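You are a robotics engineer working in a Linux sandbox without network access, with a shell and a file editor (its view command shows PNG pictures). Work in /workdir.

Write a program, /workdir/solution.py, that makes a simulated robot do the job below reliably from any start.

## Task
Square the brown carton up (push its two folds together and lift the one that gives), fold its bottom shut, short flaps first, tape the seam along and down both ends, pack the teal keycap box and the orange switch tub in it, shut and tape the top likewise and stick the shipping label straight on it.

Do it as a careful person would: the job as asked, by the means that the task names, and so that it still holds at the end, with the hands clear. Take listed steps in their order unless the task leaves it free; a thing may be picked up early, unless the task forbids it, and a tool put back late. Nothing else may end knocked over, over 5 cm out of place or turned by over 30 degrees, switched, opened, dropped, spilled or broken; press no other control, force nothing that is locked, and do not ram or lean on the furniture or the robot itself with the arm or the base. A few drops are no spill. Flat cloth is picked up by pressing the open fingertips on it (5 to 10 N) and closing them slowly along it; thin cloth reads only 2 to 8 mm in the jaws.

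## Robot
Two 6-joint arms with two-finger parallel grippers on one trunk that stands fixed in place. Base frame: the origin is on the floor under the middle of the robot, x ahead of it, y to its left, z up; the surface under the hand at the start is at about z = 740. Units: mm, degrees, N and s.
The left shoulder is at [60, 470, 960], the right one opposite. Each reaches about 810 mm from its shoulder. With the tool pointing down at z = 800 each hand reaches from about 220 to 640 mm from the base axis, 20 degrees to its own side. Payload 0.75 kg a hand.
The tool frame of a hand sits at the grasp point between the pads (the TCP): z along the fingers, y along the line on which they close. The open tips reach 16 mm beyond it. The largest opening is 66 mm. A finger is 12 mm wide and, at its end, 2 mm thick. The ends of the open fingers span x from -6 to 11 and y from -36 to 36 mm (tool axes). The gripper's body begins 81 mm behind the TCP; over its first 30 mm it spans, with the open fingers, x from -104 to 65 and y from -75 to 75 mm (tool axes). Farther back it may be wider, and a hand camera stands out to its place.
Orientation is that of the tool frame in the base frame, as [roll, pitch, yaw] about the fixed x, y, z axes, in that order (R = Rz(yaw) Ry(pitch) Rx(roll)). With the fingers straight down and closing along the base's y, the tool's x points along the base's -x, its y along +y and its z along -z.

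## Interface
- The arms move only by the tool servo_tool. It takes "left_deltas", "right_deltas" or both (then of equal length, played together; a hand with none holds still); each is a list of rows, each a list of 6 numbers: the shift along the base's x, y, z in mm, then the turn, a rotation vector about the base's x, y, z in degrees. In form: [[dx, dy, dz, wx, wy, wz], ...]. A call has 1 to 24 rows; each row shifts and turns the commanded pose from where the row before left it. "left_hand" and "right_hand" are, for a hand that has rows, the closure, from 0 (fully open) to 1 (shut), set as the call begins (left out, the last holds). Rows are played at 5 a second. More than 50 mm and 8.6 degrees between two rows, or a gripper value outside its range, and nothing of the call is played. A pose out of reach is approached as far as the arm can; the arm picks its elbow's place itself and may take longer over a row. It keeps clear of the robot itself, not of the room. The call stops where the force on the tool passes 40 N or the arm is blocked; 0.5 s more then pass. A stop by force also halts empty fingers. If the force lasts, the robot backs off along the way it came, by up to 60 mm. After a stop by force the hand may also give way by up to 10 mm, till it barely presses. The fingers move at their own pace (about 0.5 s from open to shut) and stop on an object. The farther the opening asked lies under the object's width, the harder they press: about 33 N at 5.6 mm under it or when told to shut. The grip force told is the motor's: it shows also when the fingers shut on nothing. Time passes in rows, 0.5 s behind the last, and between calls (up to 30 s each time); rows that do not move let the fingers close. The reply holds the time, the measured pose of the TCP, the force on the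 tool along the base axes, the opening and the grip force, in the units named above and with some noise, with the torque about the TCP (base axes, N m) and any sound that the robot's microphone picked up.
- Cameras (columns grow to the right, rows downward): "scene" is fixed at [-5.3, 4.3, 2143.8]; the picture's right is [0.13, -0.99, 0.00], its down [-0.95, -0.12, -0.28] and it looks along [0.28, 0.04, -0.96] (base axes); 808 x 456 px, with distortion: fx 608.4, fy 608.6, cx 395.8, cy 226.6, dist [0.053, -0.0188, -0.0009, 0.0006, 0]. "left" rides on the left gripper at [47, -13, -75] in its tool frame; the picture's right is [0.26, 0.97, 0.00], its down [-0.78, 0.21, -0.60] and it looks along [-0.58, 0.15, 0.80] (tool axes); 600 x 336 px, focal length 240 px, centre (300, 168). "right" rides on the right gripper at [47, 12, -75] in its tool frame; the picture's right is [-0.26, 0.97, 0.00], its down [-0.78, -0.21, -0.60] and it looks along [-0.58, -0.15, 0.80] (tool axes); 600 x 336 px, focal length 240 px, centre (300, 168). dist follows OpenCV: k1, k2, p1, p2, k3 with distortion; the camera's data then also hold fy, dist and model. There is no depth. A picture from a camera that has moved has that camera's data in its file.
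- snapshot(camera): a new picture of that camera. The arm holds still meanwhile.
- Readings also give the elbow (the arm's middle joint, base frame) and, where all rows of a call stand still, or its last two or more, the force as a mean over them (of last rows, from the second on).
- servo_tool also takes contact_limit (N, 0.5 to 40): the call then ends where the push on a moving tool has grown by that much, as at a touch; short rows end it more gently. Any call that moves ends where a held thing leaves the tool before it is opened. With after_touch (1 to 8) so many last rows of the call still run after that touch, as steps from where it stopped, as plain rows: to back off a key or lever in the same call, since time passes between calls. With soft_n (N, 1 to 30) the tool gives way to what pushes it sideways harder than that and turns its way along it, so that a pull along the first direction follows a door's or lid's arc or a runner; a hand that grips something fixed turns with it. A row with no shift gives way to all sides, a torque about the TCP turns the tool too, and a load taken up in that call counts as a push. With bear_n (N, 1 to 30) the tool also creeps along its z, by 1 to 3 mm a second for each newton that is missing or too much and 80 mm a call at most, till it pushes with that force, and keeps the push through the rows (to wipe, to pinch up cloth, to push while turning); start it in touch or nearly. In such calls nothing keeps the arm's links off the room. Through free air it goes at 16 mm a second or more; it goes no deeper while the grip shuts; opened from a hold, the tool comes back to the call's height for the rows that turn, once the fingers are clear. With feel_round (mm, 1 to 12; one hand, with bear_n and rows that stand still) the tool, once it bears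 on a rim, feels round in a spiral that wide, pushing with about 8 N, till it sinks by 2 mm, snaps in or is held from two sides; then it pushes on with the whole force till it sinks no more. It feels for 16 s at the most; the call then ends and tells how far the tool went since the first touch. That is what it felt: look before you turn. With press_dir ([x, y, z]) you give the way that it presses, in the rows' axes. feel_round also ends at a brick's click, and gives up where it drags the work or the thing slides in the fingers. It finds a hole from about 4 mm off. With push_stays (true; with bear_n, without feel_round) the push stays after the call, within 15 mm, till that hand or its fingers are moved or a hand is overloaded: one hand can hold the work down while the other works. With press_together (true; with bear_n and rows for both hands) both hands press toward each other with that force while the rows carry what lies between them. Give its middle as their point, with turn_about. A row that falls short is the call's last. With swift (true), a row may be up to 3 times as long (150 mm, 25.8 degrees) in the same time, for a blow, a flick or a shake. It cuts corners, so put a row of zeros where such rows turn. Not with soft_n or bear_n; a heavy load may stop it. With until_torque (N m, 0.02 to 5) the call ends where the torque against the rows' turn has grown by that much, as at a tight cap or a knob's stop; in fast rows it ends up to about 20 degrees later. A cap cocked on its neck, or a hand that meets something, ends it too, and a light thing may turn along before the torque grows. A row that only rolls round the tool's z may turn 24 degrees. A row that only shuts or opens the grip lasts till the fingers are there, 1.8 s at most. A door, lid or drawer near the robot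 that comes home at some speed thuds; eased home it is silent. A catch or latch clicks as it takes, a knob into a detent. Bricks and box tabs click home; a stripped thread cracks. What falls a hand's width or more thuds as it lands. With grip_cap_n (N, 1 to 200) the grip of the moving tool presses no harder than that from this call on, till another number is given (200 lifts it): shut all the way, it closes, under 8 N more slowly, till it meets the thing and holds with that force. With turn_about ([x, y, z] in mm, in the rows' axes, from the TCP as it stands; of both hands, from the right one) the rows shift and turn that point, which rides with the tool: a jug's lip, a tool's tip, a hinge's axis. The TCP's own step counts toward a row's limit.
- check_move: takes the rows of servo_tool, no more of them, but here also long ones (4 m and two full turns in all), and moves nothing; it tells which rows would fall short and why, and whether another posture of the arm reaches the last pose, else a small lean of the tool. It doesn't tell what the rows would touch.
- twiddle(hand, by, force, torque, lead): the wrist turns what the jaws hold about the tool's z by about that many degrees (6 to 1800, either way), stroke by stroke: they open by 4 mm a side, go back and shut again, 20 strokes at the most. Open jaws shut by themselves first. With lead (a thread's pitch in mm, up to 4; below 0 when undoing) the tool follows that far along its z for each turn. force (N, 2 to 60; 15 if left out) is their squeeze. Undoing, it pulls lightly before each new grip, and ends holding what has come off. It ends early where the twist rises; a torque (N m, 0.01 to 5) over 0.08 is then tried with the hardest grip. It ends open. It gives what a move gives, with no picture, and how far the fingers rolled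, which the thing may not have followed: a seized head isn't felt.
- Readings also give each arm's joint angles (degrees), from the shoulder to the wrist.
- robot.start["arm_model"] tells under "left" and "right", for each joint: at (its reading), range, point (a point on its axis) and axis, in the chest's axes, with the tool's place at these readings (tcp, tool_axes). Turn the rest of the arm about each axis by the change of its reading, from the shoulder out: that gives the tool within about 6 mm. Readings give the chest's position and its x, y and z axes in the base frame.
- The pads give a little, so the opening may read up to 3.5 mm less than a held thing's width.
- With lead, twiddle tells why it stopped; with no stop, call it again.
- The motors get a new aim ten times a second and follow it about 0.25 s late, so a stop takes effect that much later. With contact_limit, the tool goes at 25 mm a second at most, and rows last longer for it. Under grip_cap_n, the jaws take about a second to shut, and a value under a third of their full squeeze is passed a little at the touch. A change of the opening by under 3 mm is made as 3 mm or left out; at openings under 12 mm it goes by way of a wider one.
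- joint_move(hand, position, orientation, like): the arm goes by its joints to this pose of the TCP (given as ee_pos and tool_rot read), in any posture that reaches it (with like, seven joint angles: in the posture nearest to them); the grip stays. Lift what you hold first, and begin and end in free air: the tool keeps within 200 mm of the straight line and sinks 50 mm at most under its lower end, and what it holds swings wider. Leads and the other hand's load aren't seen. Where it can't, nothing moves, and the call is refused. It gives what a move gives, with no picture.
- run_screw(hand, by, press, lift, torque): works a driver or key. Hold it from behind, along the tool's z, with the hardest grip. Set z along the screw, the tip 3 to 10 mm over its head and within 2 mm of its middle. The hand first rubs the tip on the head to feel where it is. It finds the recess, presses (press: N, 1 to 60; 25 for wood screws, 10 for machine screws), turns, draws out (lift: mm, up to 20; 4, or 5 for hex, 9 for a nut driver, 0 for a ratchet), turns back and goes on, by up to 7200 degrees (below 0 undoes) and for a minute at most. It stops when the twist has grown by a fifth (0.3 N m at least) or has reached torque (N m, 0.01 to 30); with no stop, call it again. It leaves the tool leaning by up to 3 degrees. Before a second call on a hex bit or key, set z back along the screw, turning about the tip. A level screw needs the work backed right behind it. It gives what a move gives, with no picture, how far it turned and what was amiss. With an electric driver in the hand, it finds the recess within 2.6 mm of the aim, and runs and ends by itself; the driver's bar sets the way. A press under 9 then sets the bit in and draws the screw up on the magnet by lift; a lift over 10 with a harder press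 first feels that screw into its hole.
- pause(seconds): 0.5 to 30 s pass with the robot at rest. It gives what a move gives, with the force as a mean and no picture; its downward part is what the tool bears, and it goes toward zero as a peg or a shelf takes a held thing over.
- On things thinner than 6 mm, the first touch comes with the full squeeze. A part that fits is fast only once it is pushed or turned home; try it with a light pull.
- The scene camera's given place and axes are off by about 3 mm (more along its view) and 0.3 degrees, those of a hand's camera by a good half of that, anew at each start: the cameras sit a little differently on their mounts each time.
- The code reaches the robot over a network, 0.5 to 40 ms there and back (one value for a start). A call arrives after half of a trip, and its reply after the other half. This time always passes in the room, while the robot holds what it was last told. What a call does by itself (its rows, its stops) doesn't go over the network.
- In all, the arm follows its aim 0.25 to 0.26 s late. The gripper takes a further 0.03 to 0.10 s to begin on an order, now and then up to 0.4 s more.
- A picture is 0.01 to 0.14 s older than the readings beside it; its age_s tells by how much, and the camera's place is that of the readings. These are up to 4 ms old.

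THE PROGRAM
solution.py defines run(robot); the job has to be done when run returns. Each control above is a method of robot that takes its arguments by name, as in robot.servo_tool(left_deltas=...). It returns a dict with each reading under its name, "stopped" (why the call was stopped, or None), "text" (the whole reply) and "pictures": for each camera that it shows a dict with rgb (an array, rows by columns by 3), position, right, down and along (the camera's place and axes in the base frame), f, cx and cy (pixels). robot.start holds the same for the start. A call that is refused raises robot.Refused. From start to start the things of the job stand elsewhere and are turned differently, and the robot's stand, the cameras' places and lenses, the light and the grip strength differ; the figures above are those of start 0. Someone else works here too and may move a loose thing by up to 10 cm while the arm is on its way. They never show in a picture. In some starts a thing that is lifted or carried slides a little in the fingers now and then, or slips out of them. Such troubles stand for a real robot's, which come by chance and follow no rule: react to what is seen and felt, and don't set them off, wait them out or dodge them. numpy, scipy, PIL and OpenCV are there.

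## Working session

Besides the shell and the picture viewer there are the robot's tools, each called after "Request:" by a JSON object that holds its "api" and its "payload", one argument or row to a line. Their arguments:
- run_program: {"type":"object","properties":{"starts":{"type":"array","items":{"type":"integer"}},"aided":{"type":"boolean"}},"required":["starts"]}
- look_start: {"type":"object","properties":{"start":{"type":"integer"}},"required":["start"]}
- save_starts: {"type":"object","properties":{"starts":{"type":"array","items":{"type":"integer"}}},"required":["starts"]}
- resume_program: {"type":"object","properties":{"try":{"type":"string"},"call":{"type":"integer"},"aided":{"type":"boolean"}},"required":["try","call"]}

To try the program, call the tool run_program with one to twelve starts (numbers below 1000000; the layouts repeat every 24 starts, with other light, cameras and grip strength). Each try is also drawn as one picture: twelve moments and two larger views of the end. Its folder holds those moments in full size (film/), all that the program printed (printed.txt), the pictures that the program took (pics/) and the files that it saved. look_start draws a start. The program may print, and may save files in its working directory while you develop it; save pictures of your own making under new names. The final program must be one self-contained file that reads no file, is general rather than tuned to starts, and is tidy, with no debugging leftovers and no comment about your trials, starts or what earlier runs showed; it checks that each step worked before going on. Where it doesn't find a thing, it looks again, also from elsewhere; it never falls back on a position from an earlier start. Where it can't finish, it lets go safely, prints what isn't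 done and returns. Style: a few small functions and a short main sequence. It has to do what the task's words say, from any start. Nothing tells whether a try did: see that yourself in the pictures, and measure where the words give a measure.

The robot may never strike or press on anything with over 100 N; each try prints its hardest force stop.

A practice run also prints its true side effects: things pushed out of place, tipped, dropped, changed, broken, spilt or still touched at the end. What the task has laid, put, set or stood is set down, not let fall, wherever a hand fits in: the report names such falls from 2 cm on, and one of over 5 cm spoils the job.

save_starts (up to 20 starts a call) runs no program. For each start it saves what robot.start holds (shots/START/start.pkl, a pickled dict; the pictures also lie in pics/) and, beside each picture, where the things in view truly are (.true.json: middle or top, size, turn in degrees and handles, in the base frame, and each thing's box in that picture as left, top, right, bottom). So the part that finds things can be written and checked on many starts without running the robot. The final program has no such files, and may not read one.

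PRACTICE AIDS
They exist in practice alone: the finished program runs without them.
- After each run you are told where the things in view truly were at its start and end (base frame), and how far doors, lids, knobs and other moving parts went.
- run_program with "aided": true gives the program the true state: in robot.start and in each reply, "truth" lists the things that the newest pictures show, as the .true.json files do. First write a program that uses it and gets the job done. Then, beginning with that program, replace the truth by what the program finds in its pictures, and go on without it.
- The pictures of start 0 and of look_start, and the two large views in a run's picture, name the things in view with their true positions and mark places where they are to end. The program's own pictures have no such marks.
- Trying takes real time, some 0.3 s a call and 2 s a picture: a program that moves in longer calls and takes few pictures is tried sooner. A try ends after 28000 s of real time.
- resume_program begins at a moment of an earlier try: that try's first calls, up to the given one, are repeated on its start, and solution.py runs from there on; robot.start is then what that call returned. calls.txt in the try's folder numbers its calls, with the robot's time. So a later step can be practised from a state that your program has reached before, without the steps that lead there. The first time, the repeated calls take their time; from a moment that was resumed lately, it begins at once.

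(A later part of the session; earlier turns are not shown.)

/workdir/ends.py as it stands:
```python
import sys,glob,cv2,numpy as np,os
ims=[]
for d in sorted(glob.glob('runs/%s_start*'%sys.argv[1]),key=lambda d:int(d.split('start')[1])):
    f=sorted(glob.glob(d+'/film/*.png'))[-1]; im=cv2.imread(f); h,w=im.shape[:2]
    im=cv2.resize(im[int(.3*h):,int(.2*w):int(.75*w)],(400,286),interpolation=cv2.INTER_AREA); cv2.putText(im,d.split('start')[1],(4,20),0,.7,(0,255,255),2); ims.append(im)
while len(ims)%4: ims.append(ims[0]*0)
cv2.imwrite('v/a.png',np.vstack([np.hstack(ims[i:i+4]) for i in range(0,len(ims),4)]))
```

```bash
cd /workdir; sed -n 1,60p s2/f_job.py; echo ......; sed -n 565,779p s2/f_job.py; cat s2/h_main.py
```

```text
# ---------------------------------------------------------------- helpers of the steps

def hand(point, along, closing, tip=TIP):
    return tip_at(vec(*point), aim(along, closing), tip)


def pushing(frame, T, *force):
    """A goal from a pose and a force that are both given in a frame."""
    return frame @ T, frame[:3, :3] @ vec(*force)


def together(goals):
    """Paths for some arms, from a list of their joint goals."""
    return {arm: [goal[arm] for goal in goals] for arm in goals[0]}


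def poses_of(goals):
    return {arm: goal[0] for arm, goal in goals.items()}


def draw_back(rig, arm, attempt):
    """Move a hand clear, in another direction at each attempt. Returns whether it came away."""
    start, back = origin(arm.pose), UP if len(arm.held) else -arm.pose[:3, 2]
    apart = unit((start - origin(rig.other(arm).pose)) * (1, 1, 0))
    ways = unit(np.array([back, UP + back, UP, UP + apart, shoulder(arm.side) + 400 * UP - start]))
    away = [T for T in shifted(arm.pose, 90 * ways) if arm.room(arm.joints(T)) > 2] or [arm.target]
    with contextlib.suppress(Failed):
        rig.move({arm: away[attempt % len(away)]}, step=12)
    return norm(origin(arm.pose) - start) > 50


def withdraw(rig):
    """Let go of whatever the hands pinch or press, and draw them back. What they carry is lifted."""
    for arm in rig.arms:
        if arm.opening > 1.5 and not len(arm.held):
            with contextlib.suppress(Failed):
                rig.grip({arm: min(arm.opening + 35, OPEN)})
    waiting = rig.arms
    for attempt in range(6):
        waiting = [arm for arm in waiting if not draw_back(rig, arm, attempt)]


def persist(rig, step, tries=5, look=True):
    """Do a step; where it goes wrong, draw back, look at the carton and do it anew."""
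    for attempt in range(1, tries + 1):
        try:
            if look and attempt > 1 and rig.carton and FLAT not in rig.places:
                observe(rig, skew=12)
            return step(rig)
        except Failed as trouble:
            trouble_note(step, trouble)  # DEV
            withdraw(rig)
            if attempt == tries:
                raise
            print(f"{trouble}: trying again")


def reaching(rig, arm, choices, **details):
......

# ---------------------------------------------------------------- folding the flaps

LED = 49  # the angle to which the right long flap is led over the short ones


def sprung(angle):
    """The angle to which a flap springs back from an angle that it was creased to."""
    return np.sign(angle) * np.clip(0.6 * abs(angle) - 7, 0, 70)


def push_along(rig, paths):
    """Lead hands along their paths a little at a time. Where they are held back, go back and give up."""
    for first in range(0, len(next(iter(paths.values()))), 2):
        rig.follow({arm: path[first:first + 2] for arm, path in paths.items()}, step=10)
        if max(norm(origin(arm.pose) - origin(arm.target)) for arm in paths) > 24:
            rig.follow({arm: path[first::-1] for arm, path in paths.items()}, step=10)
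            raise Failed("a flap is stuck")


class Stroke:
    """A plan for a fingertip that pushes a flap to an angle.

    holds are choices for the hand's pose about that fingertip, and force is the push on the flap, outward."""
    opening = 0

    def __init__(self, rig, arm, flap, end, holds, force, obstacles):
        self.arm, self.carton, self.flap, self.holds, self.force = arm, rig.carton, flap, holds, force
        self.begin, self.end = min(rig.carton.flaps[flap], 50), end
        choices = [self.spot(angle) for angle in np.linspace(self.begin, end, 4)] + [self.start(), self.release()[-1]]
        self.holds = holds[best_of(rig, arm, np.stack(choices, 1), [obstacles] * 5, self.opening)]

    def spot(self, angle, off=0, up=0):
        point = self.touch(angle) - (off * np.sign(self.force), 0, 0)
        return shifted(self.holds, apply(self.carton.flap(self.flap, angle), point) + up * UP)

    def start(self):
        return self.spot(self.begin, 20, 50)

    def bend(self):
        return [(self.spot(angle), self.carton.flap(self.flap, angle)[:3, 0] * self.force * min(1, i / 2))
                for i, angle in enumerate(np.linspace(self.begin, self.end, 10))]

    def release(self):
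        angles = np.linspace(self.end, sprung(self.end), 4)[1:]
        return [self.spot(angle, 6 if self.end > 100 else 20) for angle in angles] + [self.spot(angles[-1], 20, 50)]


class Tucking(Stroke):
    """Folds a short flap into the carton."""

    def __init__(self, rig, arm, flap):
        super().__init__(rig, arm, flap, 110, tip_at(0, leaning(10, 20, 28, 36)), -4, own_half(rig.carton, flap))

    def touch(self, angle):
        return vec(4 + max(0, 45 - angle) / 5, 0, 57)


class Wedging(Stroke):
    """Folds the far short flap in between the long walls, which keeps them square, with the inner finger of the open hand.

    The outer finger ends behind the wall, as a stop against the other hand's push."""
    opening = OPEN

    def __init__(self, rig):
        super().__init__(rig, rig.left, FAR, 110, straddles(rig.carton, FAR, (5, 12, 20), range(-20, 21, 5)), -4, own_half(rig.carton, FAR))

    def touch(self, angle):
        return vec(2 + max(0, 30 - angle) / 4, 0, 57 / sin(max(angle, 90)))


class Spreading(Stroke):
    """Bends a long flap outward."""

    def __init__(self, rig, arm, flap):
        super().__init__(rig, arm, flap, -85, tip_at(0, leaning(10, 20, 28)), 4, own_half(rig.carton, flap))

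    def touch(self, angle):
        return vec(-4, 0, 56)


class Shutting(Stroke):
    """Folds a long flap in with the inner finger of the open hand. The outer one ends beside the wall, as a stop."""
    opening = OPEN

    def __init__(self, rig, arm, end):
        flap = LEFT if arm is rig.left else RIGHT
        super().__init__(rig, arm, flap, end, straddles(rig.carton, flap, [20], range(-30, 31, 10)), -5, arm_blocks(rig.other(arm)))

    def touch(self, angle):
        return vec(3 + max(0, -angle) / 3, -30 * self.arm.side, 56)


def own_half(carton, flap):
    """What a hand at a flap has to keep clear of: the neighbouring walls and flaps, and the other hand's half of the carton."""
    return carton.blocks(range(1 - flap % 2, 8, 2)) + [block(carton.flap(flap, 0), (-400, -180, 0), ((-107, -68)[flap % 2], 180, 400))]


def straddles(carton, flap, tilts, leans):
    """Poses of an open hand about its inner fingertip, with the outer one lower and beyond the hinge of a flap."""
    return np.array([tip_at(0, carton.flap(flap, 0)[:3, :3] @ rot_y(tilt) @ aim(-UP, (spin, 0, 0)) @ rot_y(lean), PAD * (1, spin, 1))
                     for spin in (1, -1) for tilt in tilts for lean in leans])


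def push_flaps(rig, strokes, in_turn=False):
    """Push flaps, each with its hand, and let them spring back."""
    travel(rig, {stroke.arm: stroke.start() for stroke in strokes}, {stroke.arm: stroke.opening for stroke in strokes})
    rig.move({stroke.arm: stroke.spot(stroke.begin, 18) for stroke in strokes})
    for group in [[stroke] for stroke in strokes] if in_turn else [strokes]:
        push_along(rig, {stroke.arm: stroke.bend() for stroke in group})
    let_spring(rig, strokes)


def let_spring(rig, strokes):
    rig.wait()
    rig.follow({stroke.arm: stroke.release() for stroke in strokes}, step=14)
    for stroke in strokes:
        rig.carton.flaps[stroke.flap] = sprung(stroke.end)


def pinch_pose(carton, angle, spin, back=0, inward=0):
    """The right hand round the near end of the right long flap."""
    return carton.flap(RIGHT, angle) @ hand((-inward, -56 - back * sin(50), 10 + back * cos(50)), (0, sin(50), -cos(50)), (spin, 0, 0))


def pinch_choices(carton):
    return np.array([[pinch_pose(carton, angle, spin, back) for angle, back in ((-10, 0), (LED, 0), (LED, 100))] for spin in (1, -1)])


def lead_long_flap(rig, spin):
    """The short flaps stand up enough to block the long ones: hold them down and lead the right long flap over them."""
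    (left, right), carton = rig.arms, rig.carton
    first = np.clip(carton.flaps[RIGHT], -15, 20)

    def on_short(axes, angle, off=4, up=0):
        return tip_at(apply(carton.flap(FAR, angle), (off, 8, 50)) + (up - 2) * UP, axes)

    leaned = Carton(carton.frame, carton.top, carton.skew, (90, carton.flaps[LEFT], 90, LED))
    axes = best_axes(rig, left, lambda axes: [on_short(axes, 95), on_short(axes, 50, 15, 50)],
                     [leaned.blocks((1, 5, 7)) + hand_blocks(pinch_pose(carton, LED, spin))], (10, 20, 28))
    above = pinch_pose(carton, first, spin, inward=5)
    travel(rig, {left: on_short(axes, 50, 15, 50), right: raised(above, 90)}, {left: 0, right: 56})
    rig.settle(right)
    push_along(rig, {left: [on_short(axes, 50, 15), on_short(axes, 75), (on_short(axes, 97), -1.5 * UP)],
                     right: [raised(above, 45), raised(above, 18), pinch_pose(carton, first, spin)]})
    rig.move({right: (pinch_pose(carton, 22, spin), -5 * UP)})
    rig.grip({right: 0})
    if right.opening < 1.5:
        raise Failed("the long flap is not between the fingers")
    leading = [(pinch_pose(carton, angle, spin), -down * UP) for angle, down in ((31, 6), (40, 4), (LED, 0))]
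    rig.follow({right: leading}, step=10, turn=4, batch=3)
    rig.move({left: on_short(axes, 90, up=100)})
    carton.flaps[[FAR, NEAR, RIGHT]] = 88, 88, LED


def press_flat(rig, arm):
    """Press the long flap on a hand's side flat and keep it so. Returns the stroke."""
    stroke = Shutting(rig, arm, 97)
    travel(rig, {arm: stroke.start()}, OPEN)
    rig.move({arm: stroke.spot(stroke.begin, 18)})
    push_along(rig, {arm: stroke.bend()})
    rig.carton.flaps[stroke.flap] = 90
    return stroke


def crease_long_flaps(rig):
    """Press the long flaps flat in turn, while the other hand holds the short flaps down and the carton in place."""
    (left, right), carton = rig.arms, rig.carton
    if carton.flaps[[LEFT, RIGHT]].max() > 33:
        strokes = [press_flat(rig, arm) for arm in rig.arms[::1 if carton.flaps[LEFT] > carton.flaps[RIGHT] else -1]]
    else:
        spin = (1, -1)[best_of(rig, right, pinch_choices(carton))]
        lead_long_flap(rig, spin)
        strokes = [press_flat(rig, left)]
        rig.move({right: pinch_pose(carton, LED - 8, spin, inward=-9)}, step=3, grips={right: 38})
        rig.move({right: pinch_pose(carton, LED - 8, spin, 100, -9)}, step=12)
        carton.flaps[RIGHT] = sprung(LED)
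        strokes.append(press_flat(rig, right))
    let_spring(rig, strokes)
    carton.flaps[[FAR, NEAR]] = 88


def tuck_short_flaps(rig):
    for _ in range(4):
        angles = rig.carton.flaps
        if angles[[FAR, NEAR]].min() > 52 and abs(rig.carton.skew) < 9:
            return
        slack = rig.carton.top == UPSIDE_DOWN
        push_flaps(rig, [Wedging(rig) if slack else Tucking(rig, rig.left, FAR), Tucking(rig, rig.right, NEAR)], in_turn=slack)
        observe(rig, skew=15)
    raise Failed("the short flaps do not stay folded")


def fold_long_flaps(rig):
    """Crease both long flaps so that they lean far over the short ones."""
    for _ in range(6):
        angles = rig.carton.flaps[[LEFT, RIGHT]]
        if angles.min() > 35:
            return
        bring_to_folding(rig)
        if angles.min() < -18:
            push_flaps(rig, [Shutting(rig, arm, 8) for arm in rig.arms])
        else:
            crease_long_flaps(rig)
        observe(rig)
    raise Failed("the long flaps do not fold over the short ones")


def folding_scores(rig, sites):
    needs = [reaching(rig, rig.right, raised(pinch_choices(Carton(np.eye(4), rig.carton.top)), -TABLE))]
    return site_scores(sites, needs, crampedness(rig, sites) + remoteness(sites, 380, 45, 26, 12))


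def bring_to_folding(rig):
    bring(rig, swivel, folding_scores, range(18, 35, 4))


# ---------------------------------------------------------------- the job

def clear_table(rig):
    names = [last_seen(rig, thing) or seek(rig, thing) for thing in (KEYCAPS, TUB)]
    for y, name in sorted((origin(rig.places[name])[1], name) for name in names):
        if y > ASIDE:
            set_aside(rig, name)
    park(rig, rig.right)


def fold_flaps(rig):
    tuck_short_flaps(rig)
    fold_long_flaps(rig)


def fill(rig):
    bring_to_folding(rig)
    spread_long_flaps(rig)
    pack(rig, KEYCAPS)
    pack(rig, TUB)


STEPS = [(survey, "finding the things"), (clear_table, "making room"), (square_up, "squaring the carton up"),
         (stand_up, "standing it on end"), (fold_flaps, "folding its bottom shut"), (tape_seam, "taping its bottom"),
         (turn_over, "turning it upright"), (fill, "packing it"), (fold_flaps, "folding its top shut"),
         (tape_seam, "taping its top"), (stick_label, "sticking the label on")]


def run(robot):
    rig = Rig(robot)
    for number, (step, _) in enumerate(STEPS):
        try:
            persist(rig, step)
        except Failed as trouble:
            print(f"Stopped because {trouble}. Not done: {', '.join(name for _, name in STEPS[number:])}.")
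            break
    for step in (unload, park):
        with contextlib.suppress(Failed):
            persist(rig, step, look=False)
```

```bash
cd /workdir; python3 ends.py 110; cat t_f.py; python3 t_f.py 'runs/110_*' 'runs/109_*' 2>&1 | tail -40
```

```text
import glob,re,sys
for f in sorted(sum((glob.glob(a+'/log.txt') for a in sys.argv[1:]),[])):
    L=open(f).read().split('\n'); g=re.findall(r'STAGE.*grip ([\d.]+)','\n'.join(L))
    for i,l in enumerate(L):
        if 'lead_long_flap' in l and ' r[' in l and ' l[' not in l and float(re.findall(r'w([\d.]+)',l)[0])<8 and 'lead_long_flap' in L[i-1] and float(re.findall(r'w([\d.]+)',L[i-1])[-1])>40:
            z=int(re.search(r'r\[.*? (\d+)\]',l)[1])
            if z>890: continue
            c=[x for x in L[:i] if x.startswith('carton')][-1]
            rows=[x for x in L[i:i+22] if x.startswith(' #')]
            w=[re.findall(r'w([\d.]+)',x)[0] for x in rows[:4]]
            e=[re.search(r'e\[(.*?)\]',x)[1].split() for x in rows if 'press_flat' in x and ' l[' in x][2:]
            F=re.search(r'e\[(.*?)\] F\[(.*?)\]',rows[3])
            print(f[5:-8].replace('start',''),g[-1][:2],' '.join(c.split('[')[1].split(']')[0].split()[3:]),'w',*w,'e',*F[1].split(),'F',*F[2].split(),'|',*[round(sum(int(v)**2 for v in x)**.5) for x in e],'STUCK'*any('stuck' in x for x in L[i:i+22]))
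109_100 22 -1 60 -13 56 -9 w 2.8 3.8 3.8 3.8 e 0 -1 1 F 0 -9 2 | 5 5 4 3 4 
109_101 20 0 57 -13 56 -10 w 2.8 3.7 3.7 3.5 e 0 2 1 F 0 -9 1 | 2 2 3 3 5 
109_102 33 -1 58 -13 56 -9 w 2.4 2.8 2.4 2.4 e 0 1 0 F 0 -7 1 | 1 1 2 3 5 
109_103 25 -1 59 -14 58 -9 w 2.7 3.1 3.1 3.1 e -1 0 -1 F 0 -5 1 | 4 4 2 2 4 
109_104 33 -1 57 -10 58 -10 w 2.3 2.3 2.3 2.7 e -1 -1 -3 F -2 -9 2 | 4 5 4 4 5 
109_105 32 -1 60 -13 57 -10 w 2.4 3.0 2.7 2.4 e -2 0 -1 F 0 -7 2 | 4 2 3 3 6 
109_106 24 0 55 -11 55 -12 w 2.6 3.3 3.6 3.0 e 0 0 -1 F 0 -6 2 | 1 3 4 5 7 
109_107 33 -1 59 -14 59 -10 w 2.5 2.5 2.5 2.5 e 1 -1 -2 F -1 -8 1 | 4 3 3 4 4 
109_96 23 -1 59 -11 57 -8 w 2.9 3.3 3.3 3.0 e 1 1 -2 F 0 -8 2 | 4 5 6 4 6 
109_97 33 0 57 -11 57 -10 w 2.5 2.5 2.5 2.5 e 2 1 -2 F -1 -10 2 | 2 4 4 4 6 
109_98 33 -1 61 -10 55 -9 w 2.5 2.5 2.5 2.5 e 2 0 -1 F -2 -9 2 | 3 1 1 2 4 
109_99 33 -1 57 -11 60 -10 w 2.5 2.5 2.5 2.5 e 2 2 -1 F -3 -9 1 | 2 3 3 5 5 
110_108 33 0 59 -9 58 -12 w 2.3 2.7 2.6 2.5 e 2 2 0 F 0 -9 1 | 3 5 5 4 6 
110_109 23 -1 59 -10 57 -10 w 3.1 3.6 3.6 3.2 e 0 3 2 F 0 -6 1 | 2 9 9 8 11 
110_110 26 -2 58 -11 55 -10 w 2.7 3.1 2.9 2.7 e -1 1 -1 F -1 -9 1 | 3 2 3 3 5 
110_111 33 0 57 -13 57 -9 w 2.7 3.0 2.7 2.7 e 2 1 1 F -1 -7 1 | 2 8 8 9 9 
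110_112 20 0 60 -12 55 -9 w 3.5 3.8 4.2 4.5 e 1 1 0 F -1 -7 4 | 5 13 24 STUCK
110_113 26 2 60 -7 58 -15 w 2.5 3.1 2.9 2.7 e 1 0 0 F -1 -7 1 | 1 2 5 7 9 
110_114 23 -1 57 -13 57 -11 w 2.8 2.5 2.8 2.8 e 1 0 -1 F -2 -8 1 | 2 2 2 2 4 
110_115 32 0 58 -10 56 -9 w 2.8 3.1 2.8 2.6 e 0 0 -1 F -1 -6 1 | 1 7 8 8 9 
110_116 33 -1 58 -12 58 -10 w 2.6 2.6 2.6 2.6 e 1 1 -1 F -1 -9 2 | 4 3 3 1 3 
110_117 31 0 58 -11 56 -9 w 2.7 3.0 2.7 2.7 e 1 2 -1 F 0 -6 2 | 2 5 6 7 9 
110_118 21 0 59 -10 57 -10 w 2.6 3.6 3.6 3.6 e 2 1 0 F -1 -10 2 | 4 11 9 10 9 
110_119 33 0 59 -13 56 -11 w 2.7 3.0 2.7 2.7 e 0 1 1 F -1 -6 2 | 4 2 3 4 5 
```

View /workdir/v/a.png

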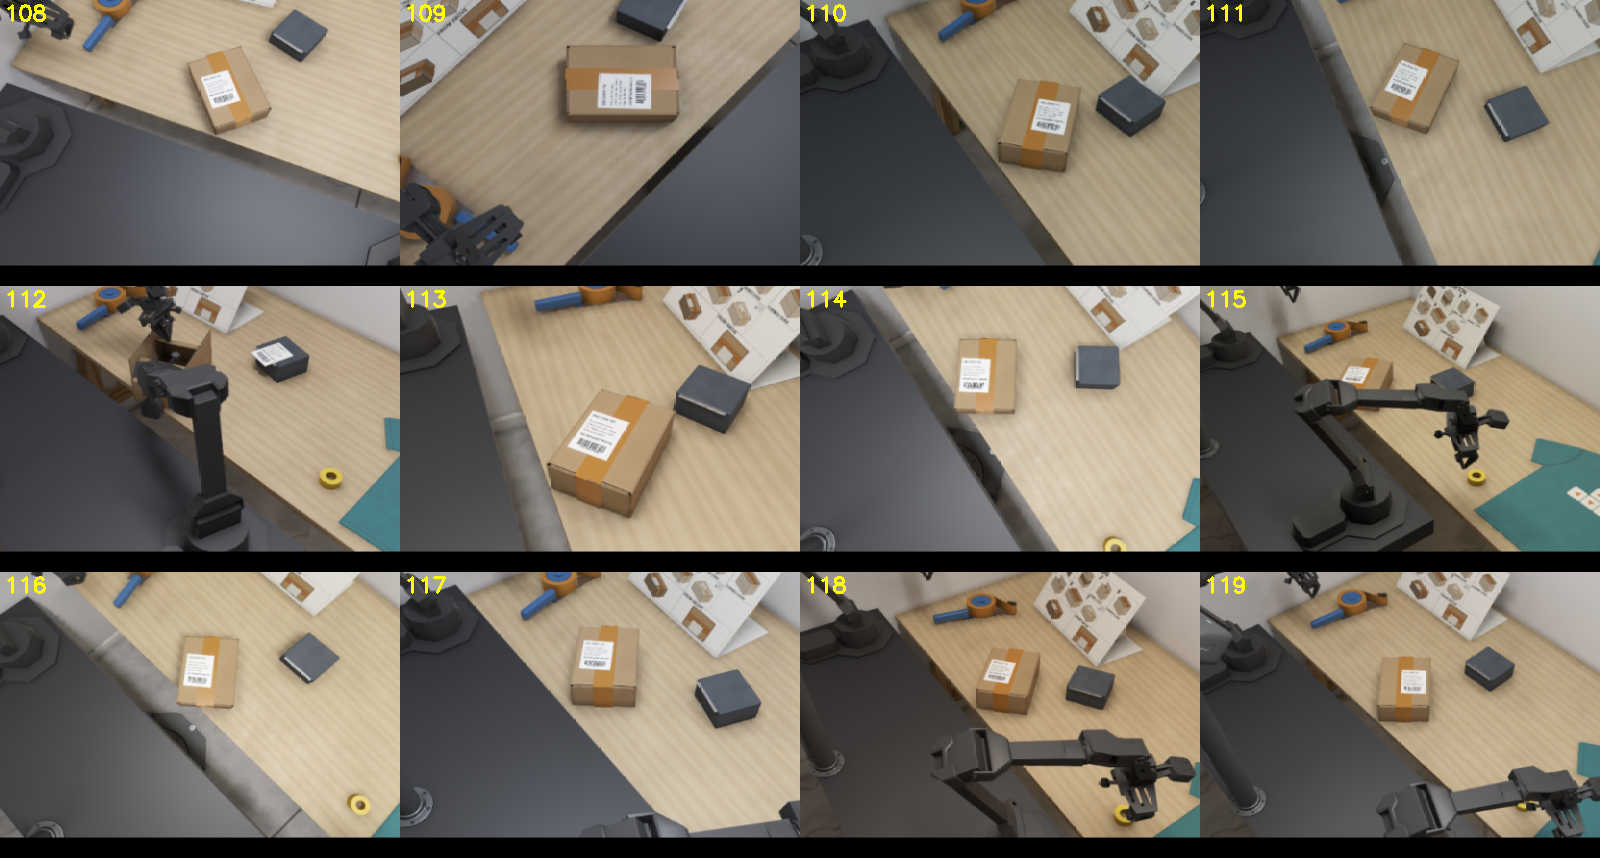

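```bash
cd /workdir; cat s2/b_arm.py; cat mk.sh; sed -n 1,140p s2/z_dev.py
```

```text
# ---------------------------------------------------------------- moving the soft arms

SAG = vec(.8, .16, .165, .6, .3, 3.2)  # degrees that a joint yields per N m
PLAY = vec(.25, .08, .32, .22, .15, .28)  # degrees that friction holds a joint back
PLAY_BY_LOAD = vec(0, .08, .055, 0, .05, 0)
OPEN = 66


def camera_pose(data):
    u, _, vt = np.linalg.svd(np.stack([data["right"], data["down"], data["along"]], 1))
    return pose(data["position"], u @ vt)


class Arm:
    """One arm: its readings, its calibration, what it holds and what it was last told."""

    def __init__(self, name, side, reply):
        self.name, self.side = name, side
        self.offsets, self.mount = np.zeros(6), np.eye(4)
        self.trim, self.lean = np.zeros(6), np.zeros(6)
        self.push, self.adrift = np.zeros(3), False
        self.hold()
        self.read(reply)
        self.aim = self.q
        self.command = self.command_for(self.q)
        self.eye = inverse(self.reading) @ camera_pose(reply["pictures"][name])

    def hold(self, spheres=(), weight=0.0, weight_at=(0, 0, 0), push_at=(0, 0, 0)):
        """Note what the hand holds: its shape, its weight and where it pushes with it (tool frame)."""
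        self.held, self.weight, self.weight_at, self.push_at = np.reshape(spheres, (-1, 4)), weight, weight_at, push_at

    def read(self, reply):
        axes = Rotation.from_euler("xyz", reply[self.name + "_tool_rot"], degrees=True).as_matrix()
        self.reading = pose(reply[self.name + "_ee_pos"], axes)
        self.q = joints(self.side, self.reading, reply[self.name + "_joint angles"][5] < 0)
        self.opening, self.squeeze = reply[self.name + "_grip_width"], reply[self.name + "_gripper_force"]

    @property
    def pose(self):
        return forward(self.side, self.q + self.offsets)

    @property
    def posture(self):
        return self.aim + self.offsets

    @property
    def target(self):
        return forward(self.side, self.posture)

    def joints(self, T):
        return joints(self.side, T, self.aim[4] < 0)

    def room(self, posture):
        return room(posture - self.offsets)

    def torques(self, q):
        """The torques that the arm's weight, its load and its push put on the joints."""
        elbow, wrist, T = chain(self.side, q + np.array([-np.eye(6), np.eye(6)]) / 2)
        lifting = (7.6 * elbow + 8.1 * wrist + 4.4 * origin(T) + self.weight * apply(T, self.weight_at)) @ UP
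        before, after = lifting + apply(T, self.push_at) @ self.push
        return (before - after) / 1000 / np.radians(1)

    def command_for(self, q):
        """The pose to command so that the joints come to read q."""
        self.lean = np.clip(self.lean + (q - self.aim) / 0.3, -1, 1)
        self.aim, torques = q, self.torques(q)
        return forward(self.side, q - SAG * torques + (PLAY + PLAY_BY_LOAD * np.abs(torques)) * self.lean + self.trim)

    def leg(self, T, by_joints, count):
        """Evenly spaced postures on the way to the pose T."""
        if self.room(self.joints(T)) < min(0, room(self.aim) - 1):
            log(self.joints(T))  # DEV
            raise Failed(f"the {self.name} arm does not reach {origin(T).round()}")
        shares = np.linspace(0, 1, count + 1)[:, None]
        if by_joints:
            return self.posture + (self.joints(T) - self.posture) * shares
        return self.joints(stepped(self.target, difference(self.target, T) * shares))

    def rows_needed(self, T, push, by_joints, step, turn):
        poses = forward(self.side, self.leg(T, by_joints, 6))
        parts = 6 * np.array([difference(a, b) for a, b in zip(poses, poses[1:])])
        return int(max(norm(parts[:, :3]).max() / step, norm(parts[:, 3:]).max() / turn, norm(push - self.push) / 4) + .99)

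    def commands(self, T, push, by_joints, count):
        found = []
        for q, self.push in zip(self.leg(T, by_joints, count)[1:], np.linspace(self.push, push, count + 1)[1:]):
            found.append(self.command_for(q - self.offsets))
        return found


class Rig:
    """Both arms, and what is known of the table. All poses given to it are true poses."""

    def __init__(self, robot):
        self.robot = robot
        self.left, self.right = self.arms = Arm("left", 1, robot.start), Arm("right", -1, robot.start)
        self.scene_mount, self.gains = np.eye(4), {}
        self.edge, self.furniture, self.clutter, self.places, self.carton = None, [], None, {}, None
        self.heard, self.gun_home, self.gun_grasp, self.label_hold = "", None, None, None

    def other(self, arm):
        return self.right if arm is self.left else self.left

    def ask(self, control, **arguments):
        try:
            reply = getattr(self.robot, control)(**arguments)
        except self.robot.Refused as refusal:
            raise Failed(f"the robot refused a move: {refusal}")
        for arm in self.arms:
            arm.read(reply)
        self.heard += reply["text"].partition("heard:")[2].partition("\n")[0]
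        note(self, reply, arguments)  # DEV
        return reply

    def wait(self, seconds=0.5):
        self.ask("pause", seconds=seconds)

    def play(self, commands, grips=None, batch=24, **options):
        """Send lists of commanded poses, one pose a row."""
        hands = {arm.name + "_hand": 1 - opening / OPEN for arm, opening in (grips or {}).items()}
        for first in range(0, len(next(iter(commands.values()))), batch):
            rows = {arm: rows_between([arm.command] + poses[first:first + batch]) for arm, poses in commands.items()}
            reply = self.ask("servo_tool", **{arm.name + "_deltas": rows[arm].tolist() for arm in rows}, **hands, **options)
            if reply["stopped"] or "out of reach" in reply["text"]:
                self.left.adrift = self.right.adrift = True
                for arm in rows:
                    arm.command, arm.aim, arm.push = arm.reading, arm.q, np.zeros(3)
                    if f"({arm.name} hand): the held thing left" in (reply["stopped"] or ""):
                        arm.hold()
                why = reply["stopped"] or reply["text"].partition("as far as the arm can: ")[2]
                raise Failed(f"a move fell short: {why.split(';')[0].split(' (the')[0]}")
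            for arm in rows:
                for row in rows[arm]:
                    arm.command = stepped(arm.command, row)

    def follow(self, paths, step=25.0, turn=5.0, by_joints=False, **options):
        """Lead the arms through their lists of poses, in straight lines or by their joints.

        A pose may come paired with the force that the tool is to exert there."""
        commands = {arm: [] for arm in paths}
        before = {arm: (arm.aim, arm.push) for arm in paths}
        try:
            for goals in zip(*paths.values()):
                goals = {arm: goal if isinstance(goal, tuple) else (goal, np.zeros(3)) for arm, goal in zip(paths, goals)}
                count = max(1, *(arm.rows_needed(*goal, by_joints, step, turn) for arm, goal in goals.items()))
                for arm, goal in goals.items():
                    commands[arm] += arm.commands(*goal, by_joints, count)
        except Failed:
            for arm in paths:
                arm.aim, arm.push = before[arm]
            raise
        self.play(commands, **options)

    def move(self, targets, **options):
        self.follow({arm: [goal] for arm, goal in targets.items()}, **options)

    def grip(self, openings):
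        self.play({arm: [arm.command] for arm in openings}, openings)

    def settle(self, *arms):
        """In free air, trim the commands until the tools are at their targets."""
        for _ in range(3):
            off = [arm for arm in arms if norm(difference(arm.pose, arm.target) * [1, 1, 1, 1.5, 1.5, 1.5]) > 1.2]
            for arm in off:
                error = np.where(np.abs(arm.aim - arm.q) > 0.08, arm.aim - arm.q, 0)
                arm.lean, arm.trim = np.where(error, np.sign(error), arm.lean), np.clip(arm.trim + error, -1.2, 1.2)
            if off:
                self.play({arm: [arm.command_for(arm.aim)] for arm in off})

    def jump(self, arm, posture):
        """Have the robot itself go to a nearby posture. This passes a straight wrist, and finds the command again after a stop."""
        aim, command = arm.aim, arm.command_for(posture - arm.offsets)
        arm.aim = aim
        self.ask("joint_move", hand=arm.name, position=origin(command).tolist(), like=np.insert(posture, 2, 0).tolist(),
                 orientation=Rotation.from_matrix(command[:3, :3]).as_euler("xyz", True).tolist())
        arm.aim, arm.command, arm.adrift = posture - arm.offsets, command, False


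def rows_between(poses):
    rows = np.array([difference(a, b) for a, b in zip(poses, poses[1:])])
    return np.round(rows / np.maximum(1, np.maximum(norm(rows[:, :3]) / 49.5, norm(rows[:, 3:]) / 8.5))[:, None], 3)
#!/bin/bash
# mk.sh [last step | experiment file] : build a development solution.py
cd /workdir; cat s2/[a-z]_*.py > solution.py
case "$1" in [0-9]*) echo "LAST = $1" >> solution.py;; ?*) cat "$1" >> solution.py;; esac; python3 -c "import solution"

import pickle, os, glob, inspect, time, traceback
np.set_printoptions(suppress=True, linewidth=250, precision=1)
START = int(os.getcwd().split('start')[-1]) if 'start' in os.getcwd() else -1
class D: last = {}; said = (); calls = 0; truth = None; known = {}; t = 0; pics = []; gauge = np.eye(4); pairs = []; extra = {}; rows = []
def log(*a):
    with open('log.txt', 'a') as f: print(*a, file=f)
SKIP = ('leg', 'rows_needed', '<genexpr>', 'let_spring', 'pick_best', 'site_scores', 'better_site', 'vantage', 'approach', 'ask', 'play', 'follow', 'move', 'grip', 'wait', 'settle', 'travel', 'best_of', 'best_poses', 'best_axes', 'views_from', 'persist', '__init__', 'lead', 'plan', 'jump', 'g', 'push_along')
def where():
    f = inspect.currentframe().f_back.f_back
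    while f.f_back and (f.f_code.co_name in SKIP or f.f_code.co_name.startswith('<')): f = f.f_back
    return '%s:%d' % (f.f_code.co_name, f.f_lineno)
def tstate():
    T = {t['name']: t for t in D.truth or []}
    c = T.get('brown carton'); c = 'C%d,%d,%d ' % (*c['centre'][:2], c['yaw']) if c else ''
    return c + ' '.join(''.join(w[0] for w in n.split()[2:]) + '=%d' % t['now'] for n, t in sorted(T.items()) if 'now' in t and abs(t['now']) > 3)
def note(rig, r, args):
    arms = [a for a in rig.arms if a.name + '_deltas' in args or args.get('hand') == a.name]
    s = ' #%d %s ' % (D.calls, where())
    for a in arms: s += '%s%s e%s F%s w%.1f ' % (a.name[0], np.int32(origin(a.pose)), np.int32(np.rint(difference(a.target, a.pose)[:3])), np.int32(r[a.name + '_ft_force']), a.opening); D.grip = max(getattr(D, 'grip', 0), r[a.name + '_gripper_force'])
    for t in D.truth or []:
        if rig.left.weight and t['name'] == 'blue tape gun': s += 'slip%s ' % np.int32(np.rint(true_slip(rig, t)[0]))
    for t in D.truth or []:
        n = t['name']
        if 'centre' in t and n.split()[-1] in ('box', 'tub', 'gun', 'carton', 'feeder', 'wall'):
            if n in D.last and norm(np.subtract(t['centre'], D.last[n][0])) > 30 and abs(t['centre'][2] - D.last[n][0][2]) < 3 and not any(len(a.held) for a in rig.arms if norm(origin(a.pose) - t['centre']) < 120) and where().split(':')[0] not in ('slide_shut', 'drag') and where().split(':')[0] not in ('slide_flat', 'swivel', 'stand_up', 'take_between', 'push_folds') and n not in D.said:
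                log('MOVED', n, D.last[n], t['centre'], '#%d' % D.calls, where(), [np.int32(origin(a.pose) - D.last[n][0]) for a in rig.arms]) if D.calls - D.last[n][1] < 4 and (not n.endswith('wall') or n.split()[-2] == 'back') else 0
            D.last[n] = t['centre'], D.calls
    extra = [l for l in r['text'].split('\n') if not l.startswith(('left', 'right', 'chest', 't:', 'truth', 'stops so far', 'stopped in row'))]
    log(s, ('STOP ' + r['stopped'][:120]) if r['stopped'] else '', extra or '', tstate())
def keep(rig, v):
    D.pics.append(dict(cam=v.name, rgb=cv2.imencode('.jpg', v.rgb, [cv2.IMWRITE_JPEG_QUALITY, 97, cv2.IMWRITE_JPEG_SAMPLING_FACTOR, cv2.IMWRITE_JPEG_SAMPLING_FACTOR_444])[1], pose=v.pose, focal=v.focal, centre=v.centre, dist=v.dist, where=where(),
        q={a.name: a.q + a.offsets for a in rig.arms}, opening={a.name: a.opening for a in rig.arms}, truth=D.truth, call=D.calls, gauge=D.gauge, carton=rig.carton and (rig.carton.top, rig.carton.state()), view=v if len(D.pics) < 19 else None))
    log(' #%d PIC %d %s' % (D.calls, len(D.pics) - 1, v.name))
def plan_note(arm, scores): log(' ' * int(scores.max() > 3) + 'plan', where(), arm.name[0], round(scores.max()))
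def route_note(arm, way, margin):
    if margin < 0 or len(way) > 1: log(' ' * int(margin >= 0) + 'route', where(), arm.name[0], len(way), round(margin))
def site_note(sites, score, needs):
    i = score.argmax(); log('site', where(), origin(sites[i])[:2], round(yaw_of(sites[i])), 'margins', [round(n(sites[i:i + 1]).max()) for n in needs], 'score', round(score[i]), 'here', round(score[0]))
def trouble_note(step, trouble): log('TROUBLE', step.__name__, str(trouble)[:95], '#%d' % D.calls, [(f.name, f.lineno) for f in traceback.extract_tb(trouble.__traceback__) if f.name not in SKIP][-2:])
def true_place(T, name):
    if name == FLAT: t = T['brown carton inside']; return level(*t['top'][:2], t['yaw']) @ pose((75, 40, 0))
    t = T[{KEYCAPS: 'teal keycap box', TUB: 'orange switch tub', GUN: 'blue tape gun', LABEL: 'shipping label'}[name]]
    return level(*t['centre'][:2], t['yaw'] + 90 * (name == LABEL))
def find_note(rig, name, match, guess, found, quality):
    s = 'find %s m%.2f q%.2f %s %d' % (name, match, quality, np.int32(origin(found)[:2]), yaw_of(found))
    try:
        T = true_place(D.known, name); E = inverse(D.gauge @ T) @ found
        s += ' err %s %.1f' % (origin(E)[:2], 0 if name == TUB else wrap(yaw_of(E), 180 if name == KEYCAPS else 360))
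        if len(D.pairs) < 5:
            D.pairs.append((origin(T), origin(found)))
            if len(D.pairs) == 5:
                a, b = np.array(D.pairs).transpose(1, 0, 2)
                p = least_squares(lambda p: (apply(level(*p, 0), a) - b).ravel(), [0, 0, 0], loss='soft_l1', f_scale=2); D.gauge = level(*p.x, 0); s += ' gauge %s res %s' % (p.x, norm(p.fun.reshape(-1, 3)))
    except KeyError: pass
    log(s)
def true_state(K, guess, gauge):
    """x, y, yaw, skew, flaps of the standing carton; None if it does not stand"""
    c = {}
    for n, t in K.items():
        w = n.split()
        if n == 'brown carton':
            if abs(t['tilt'] - 90) > 12 or abs(t['foot_top_z'][1] - t['foot_top_z'][0] - 95) > 20: return None
            c['front'] = t['centre']
        elif n.endswith('wall'): c[w[2]] = t['centre']
        elif n.endswith('flap'): c.setdefault(w[2], t['pivot'])
    if len(c) < 3: return None
    c = {n: apply(gauge, p)[:2] for n, p in c.items()}
    for a, b, e, f in (('left', 'right', 'front', 'back'), ('right', 'left', 'front', 'back'), ('front', 'back', 'left', 'right'), ('back', 'front', 'left', 'right')):
        if a not in c: c[a] = c[e] + c[f] - c[b]
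    yaw = guess + wrap(bearing(*(c['left'] - c['right'])) - guess, 180); mid = sum(c.values()) / 4
    skew = -wrap(bearing(*(c['front'] - c['back'])) - yaw - 90, 180); frame = level(*mid, yaw); flaps = np.full(4, np.nan)
    for n, t in K.items():
        if n.endswith('flap') and t['pivot'][2] > 825:
            p = apply(inverse(frame), apply(gauge, t['pivot'])); flaps[round(bearing(p[0] / 107, p[1] / 77) / 90) % 4] = t['now']
    return np.r_[mid, yaw, skew, flaps]
def carton_note(old, c, quality, n):
    s = 'carton #%d P%d q%.2f %s' % (D.calls, len(D.pics) - n, quality, np.int32(np.rint(c.state())))
    t = true_state({t['name']: t for p in D.pics[-n:] for t in p['truth'] or []}, yaw_of(old.frame), D.gauge)
    D.pics[-1]['fit'] = c.state(), quality, t
    good = t is not None and quality > .235 and not (np.abs(t - c.state()) > (4, 4, 2.5, 5, 12, 8, 12, 8)).any()
    log(' ' * int(good and 0) + s, '' if t is None or good else 'true %s' % np.round(t))
    if isinstance(c, LyingCarton):
        K = {t['name']: t for p in D.pics[-3:] for t in p['truth'] or []}
        if 'brown carton back wall' in K: log('lying err', (apply(c.panels(*c.state())[RIGHT], (0, 0, -47)) - apply(D.gauge, K['brown carton back wall']['centre'])).round(), K['brown carton back wall']['now'] - 90)
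def true_slip(rig, t):
    c, h = apply(D.gauge, [t['centre'], t['handles'][0]]); T = rig.left.pose
    G = lambda p: shifted(GUN_GRASP, (p[1], 0, p[2])) @ pose((0, 0, 0), rot_y(p[0]))
    r = least_squares(lambda p: np.r_[(apply(T @ inverse(G(p)), [(0, 0, 29), (-93, -17, 29)]) - [c, h]).ravel(), p[1] * .1, p[2] * .1], [0, 0, 0])
    return r.x, G(r.x)
def gun_note(rig, grasp, quality):
    s = 'gun q%.2f %s' % (quality, difference(GUN_GRASP, grasp))
    if 'blue tape gun' in D.known: x, G = true_slip(rig, D.known['blue tape gun']); s += ' true %s roller err %s' % (x, apply(G @ inverse(grasp), ROLLER) - ROLLER)
    log(s)
def tape_note(rig, grasp, want):
    T = inverse(rig.carton.frame) @ rig.left.pose @ inverse(grasp); s = ''
    for t in D.truth or []:
        if t['name'] == 'blue tape gun':
            c, h = apply(inverse(rig.carton.frame) @ D.gauge, [t['centre'], t['handles'][0]]); u = unit(c - h); v = unit(np.cross((0, 1, 0), u))
            a = bearing(93, 17); x, y = cos(a) * u - sin(a) * v, sin(a) * u + cos(a) * v; s = 'T%s%d' % ((c + 142 * x - 51 * y).round(), round(bearing(-x[2], -x[0])))
    log(' roller', want, apply(T, ROLLER).round(), round(bearing(-T[2, 0], -T[0, 0])), s, 'w%.1f' % rig.left.opening)
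class Counting:
    def __init__(s, robot): s._r = robot; s.start = robot.start; s.Refused = robot.Refused; D.truth = robot.start.get('truth'); D.known = {t['name']: t for t in D.truth or []}
    def __getattr__(s, name):
        def g(**kw):
            D.calls += 1; r = getattr(s._r, name)(**kw); D.truth = r.get('truth', D.truth); D.t = r.get('t', D.t)
            D.known.update({t['name']: t for t in r.get('truth', [])})
            return r
        return g
def stage(rig, name, **extra):
    for p in D.pics:
        if p['view']: p['view'].cache.clear()
    rig.wait(); log('== STAGE', name, 'call', D.calls, 't', round(D.t), 'cpu', round(time.process_time()), 'grip', getattr(D, 'grip', 0), 'MB', __import__('resource').getrusage(0).ru_maxrss // 1024)
    r = {k: v for k, v in rig.__dict__.items() if k not in ('robot', 'left', 'right', 'arms', 'carton')}
    pickle.dump(dict(name=name, step=D.step, call=D.calls, rig=r, arms=[a.__dict__ for a in rig.arms], carton=rig.carton and (rig.carton.top, rig.carton.state()), kind=type(rig.carton).__name__, known=D.known, gauge=D.gauge, extra=extra), open('state_%.2f.pkl' % D.t, 'wb'))
def restore(rig, d):
    rig.__dict__.update(d["rig"])
    for a, v in zip(rig.arms, d['arms']): a.__dict__.update(v)
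    if d['carton']: top, p = d['carton']; rig.carton = globals()[d.get('kind', 'Carton')](level(*p[:3]), top, p[3], p[4:])
    D.known, D.gauge, D.calls, D.extra, D.pairs, D.step = d['known'], d['gauge'], d['call'], d['extra'], [0] * 5, d['step']
def run(robot):
    robot = Counting(robot); D.step = -1
    if robot.start['t'] > 0:
        robot.start = {**robot.start, 'pictures': pickle.load(open('/workdir/shots/0/start.pkl', 'rb'))['pictures']}
    rig = Rig(robot)
    if robot.start['t'] > 0:
        f = min(sorted(glob.glob('/workdir/runs/*_start%d/state_*.pkl' % START))[::-1], key=lambda f: round(abs(float(f[:-4].split('_')[-1]) - robot.start['t']), 1))
        log('resumed', f, robot.start['t']); restore(rig, pickle.load(open(f, 'rb')))
    try:
        if 'experiment' in globals(): experiment(rig)
        else:
            for D.step in range(D.step + 1, LAST):
                persist(rig, STEPS[D.step], tries=TRIES); stage(rig, STEPS[D.step].__name__)
    except Failed as e: trouble_note(run, e); View(rig); View(rig, rig.left); View(rig, rig.right)
    except Exception: log('CRASH', traceback.format_exc())
    finally:
        for p in D.pics:
            v = p.pop('view'); p['pose'] = v.pose if v else p['pose']
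        pickle.dump(dict(pics=D.pics), open('dump.pkl', 'wb'))
STEPS = [s for s, _ in STEPS] + [park]; LAST = len(STEPS); TRIES = 5
```

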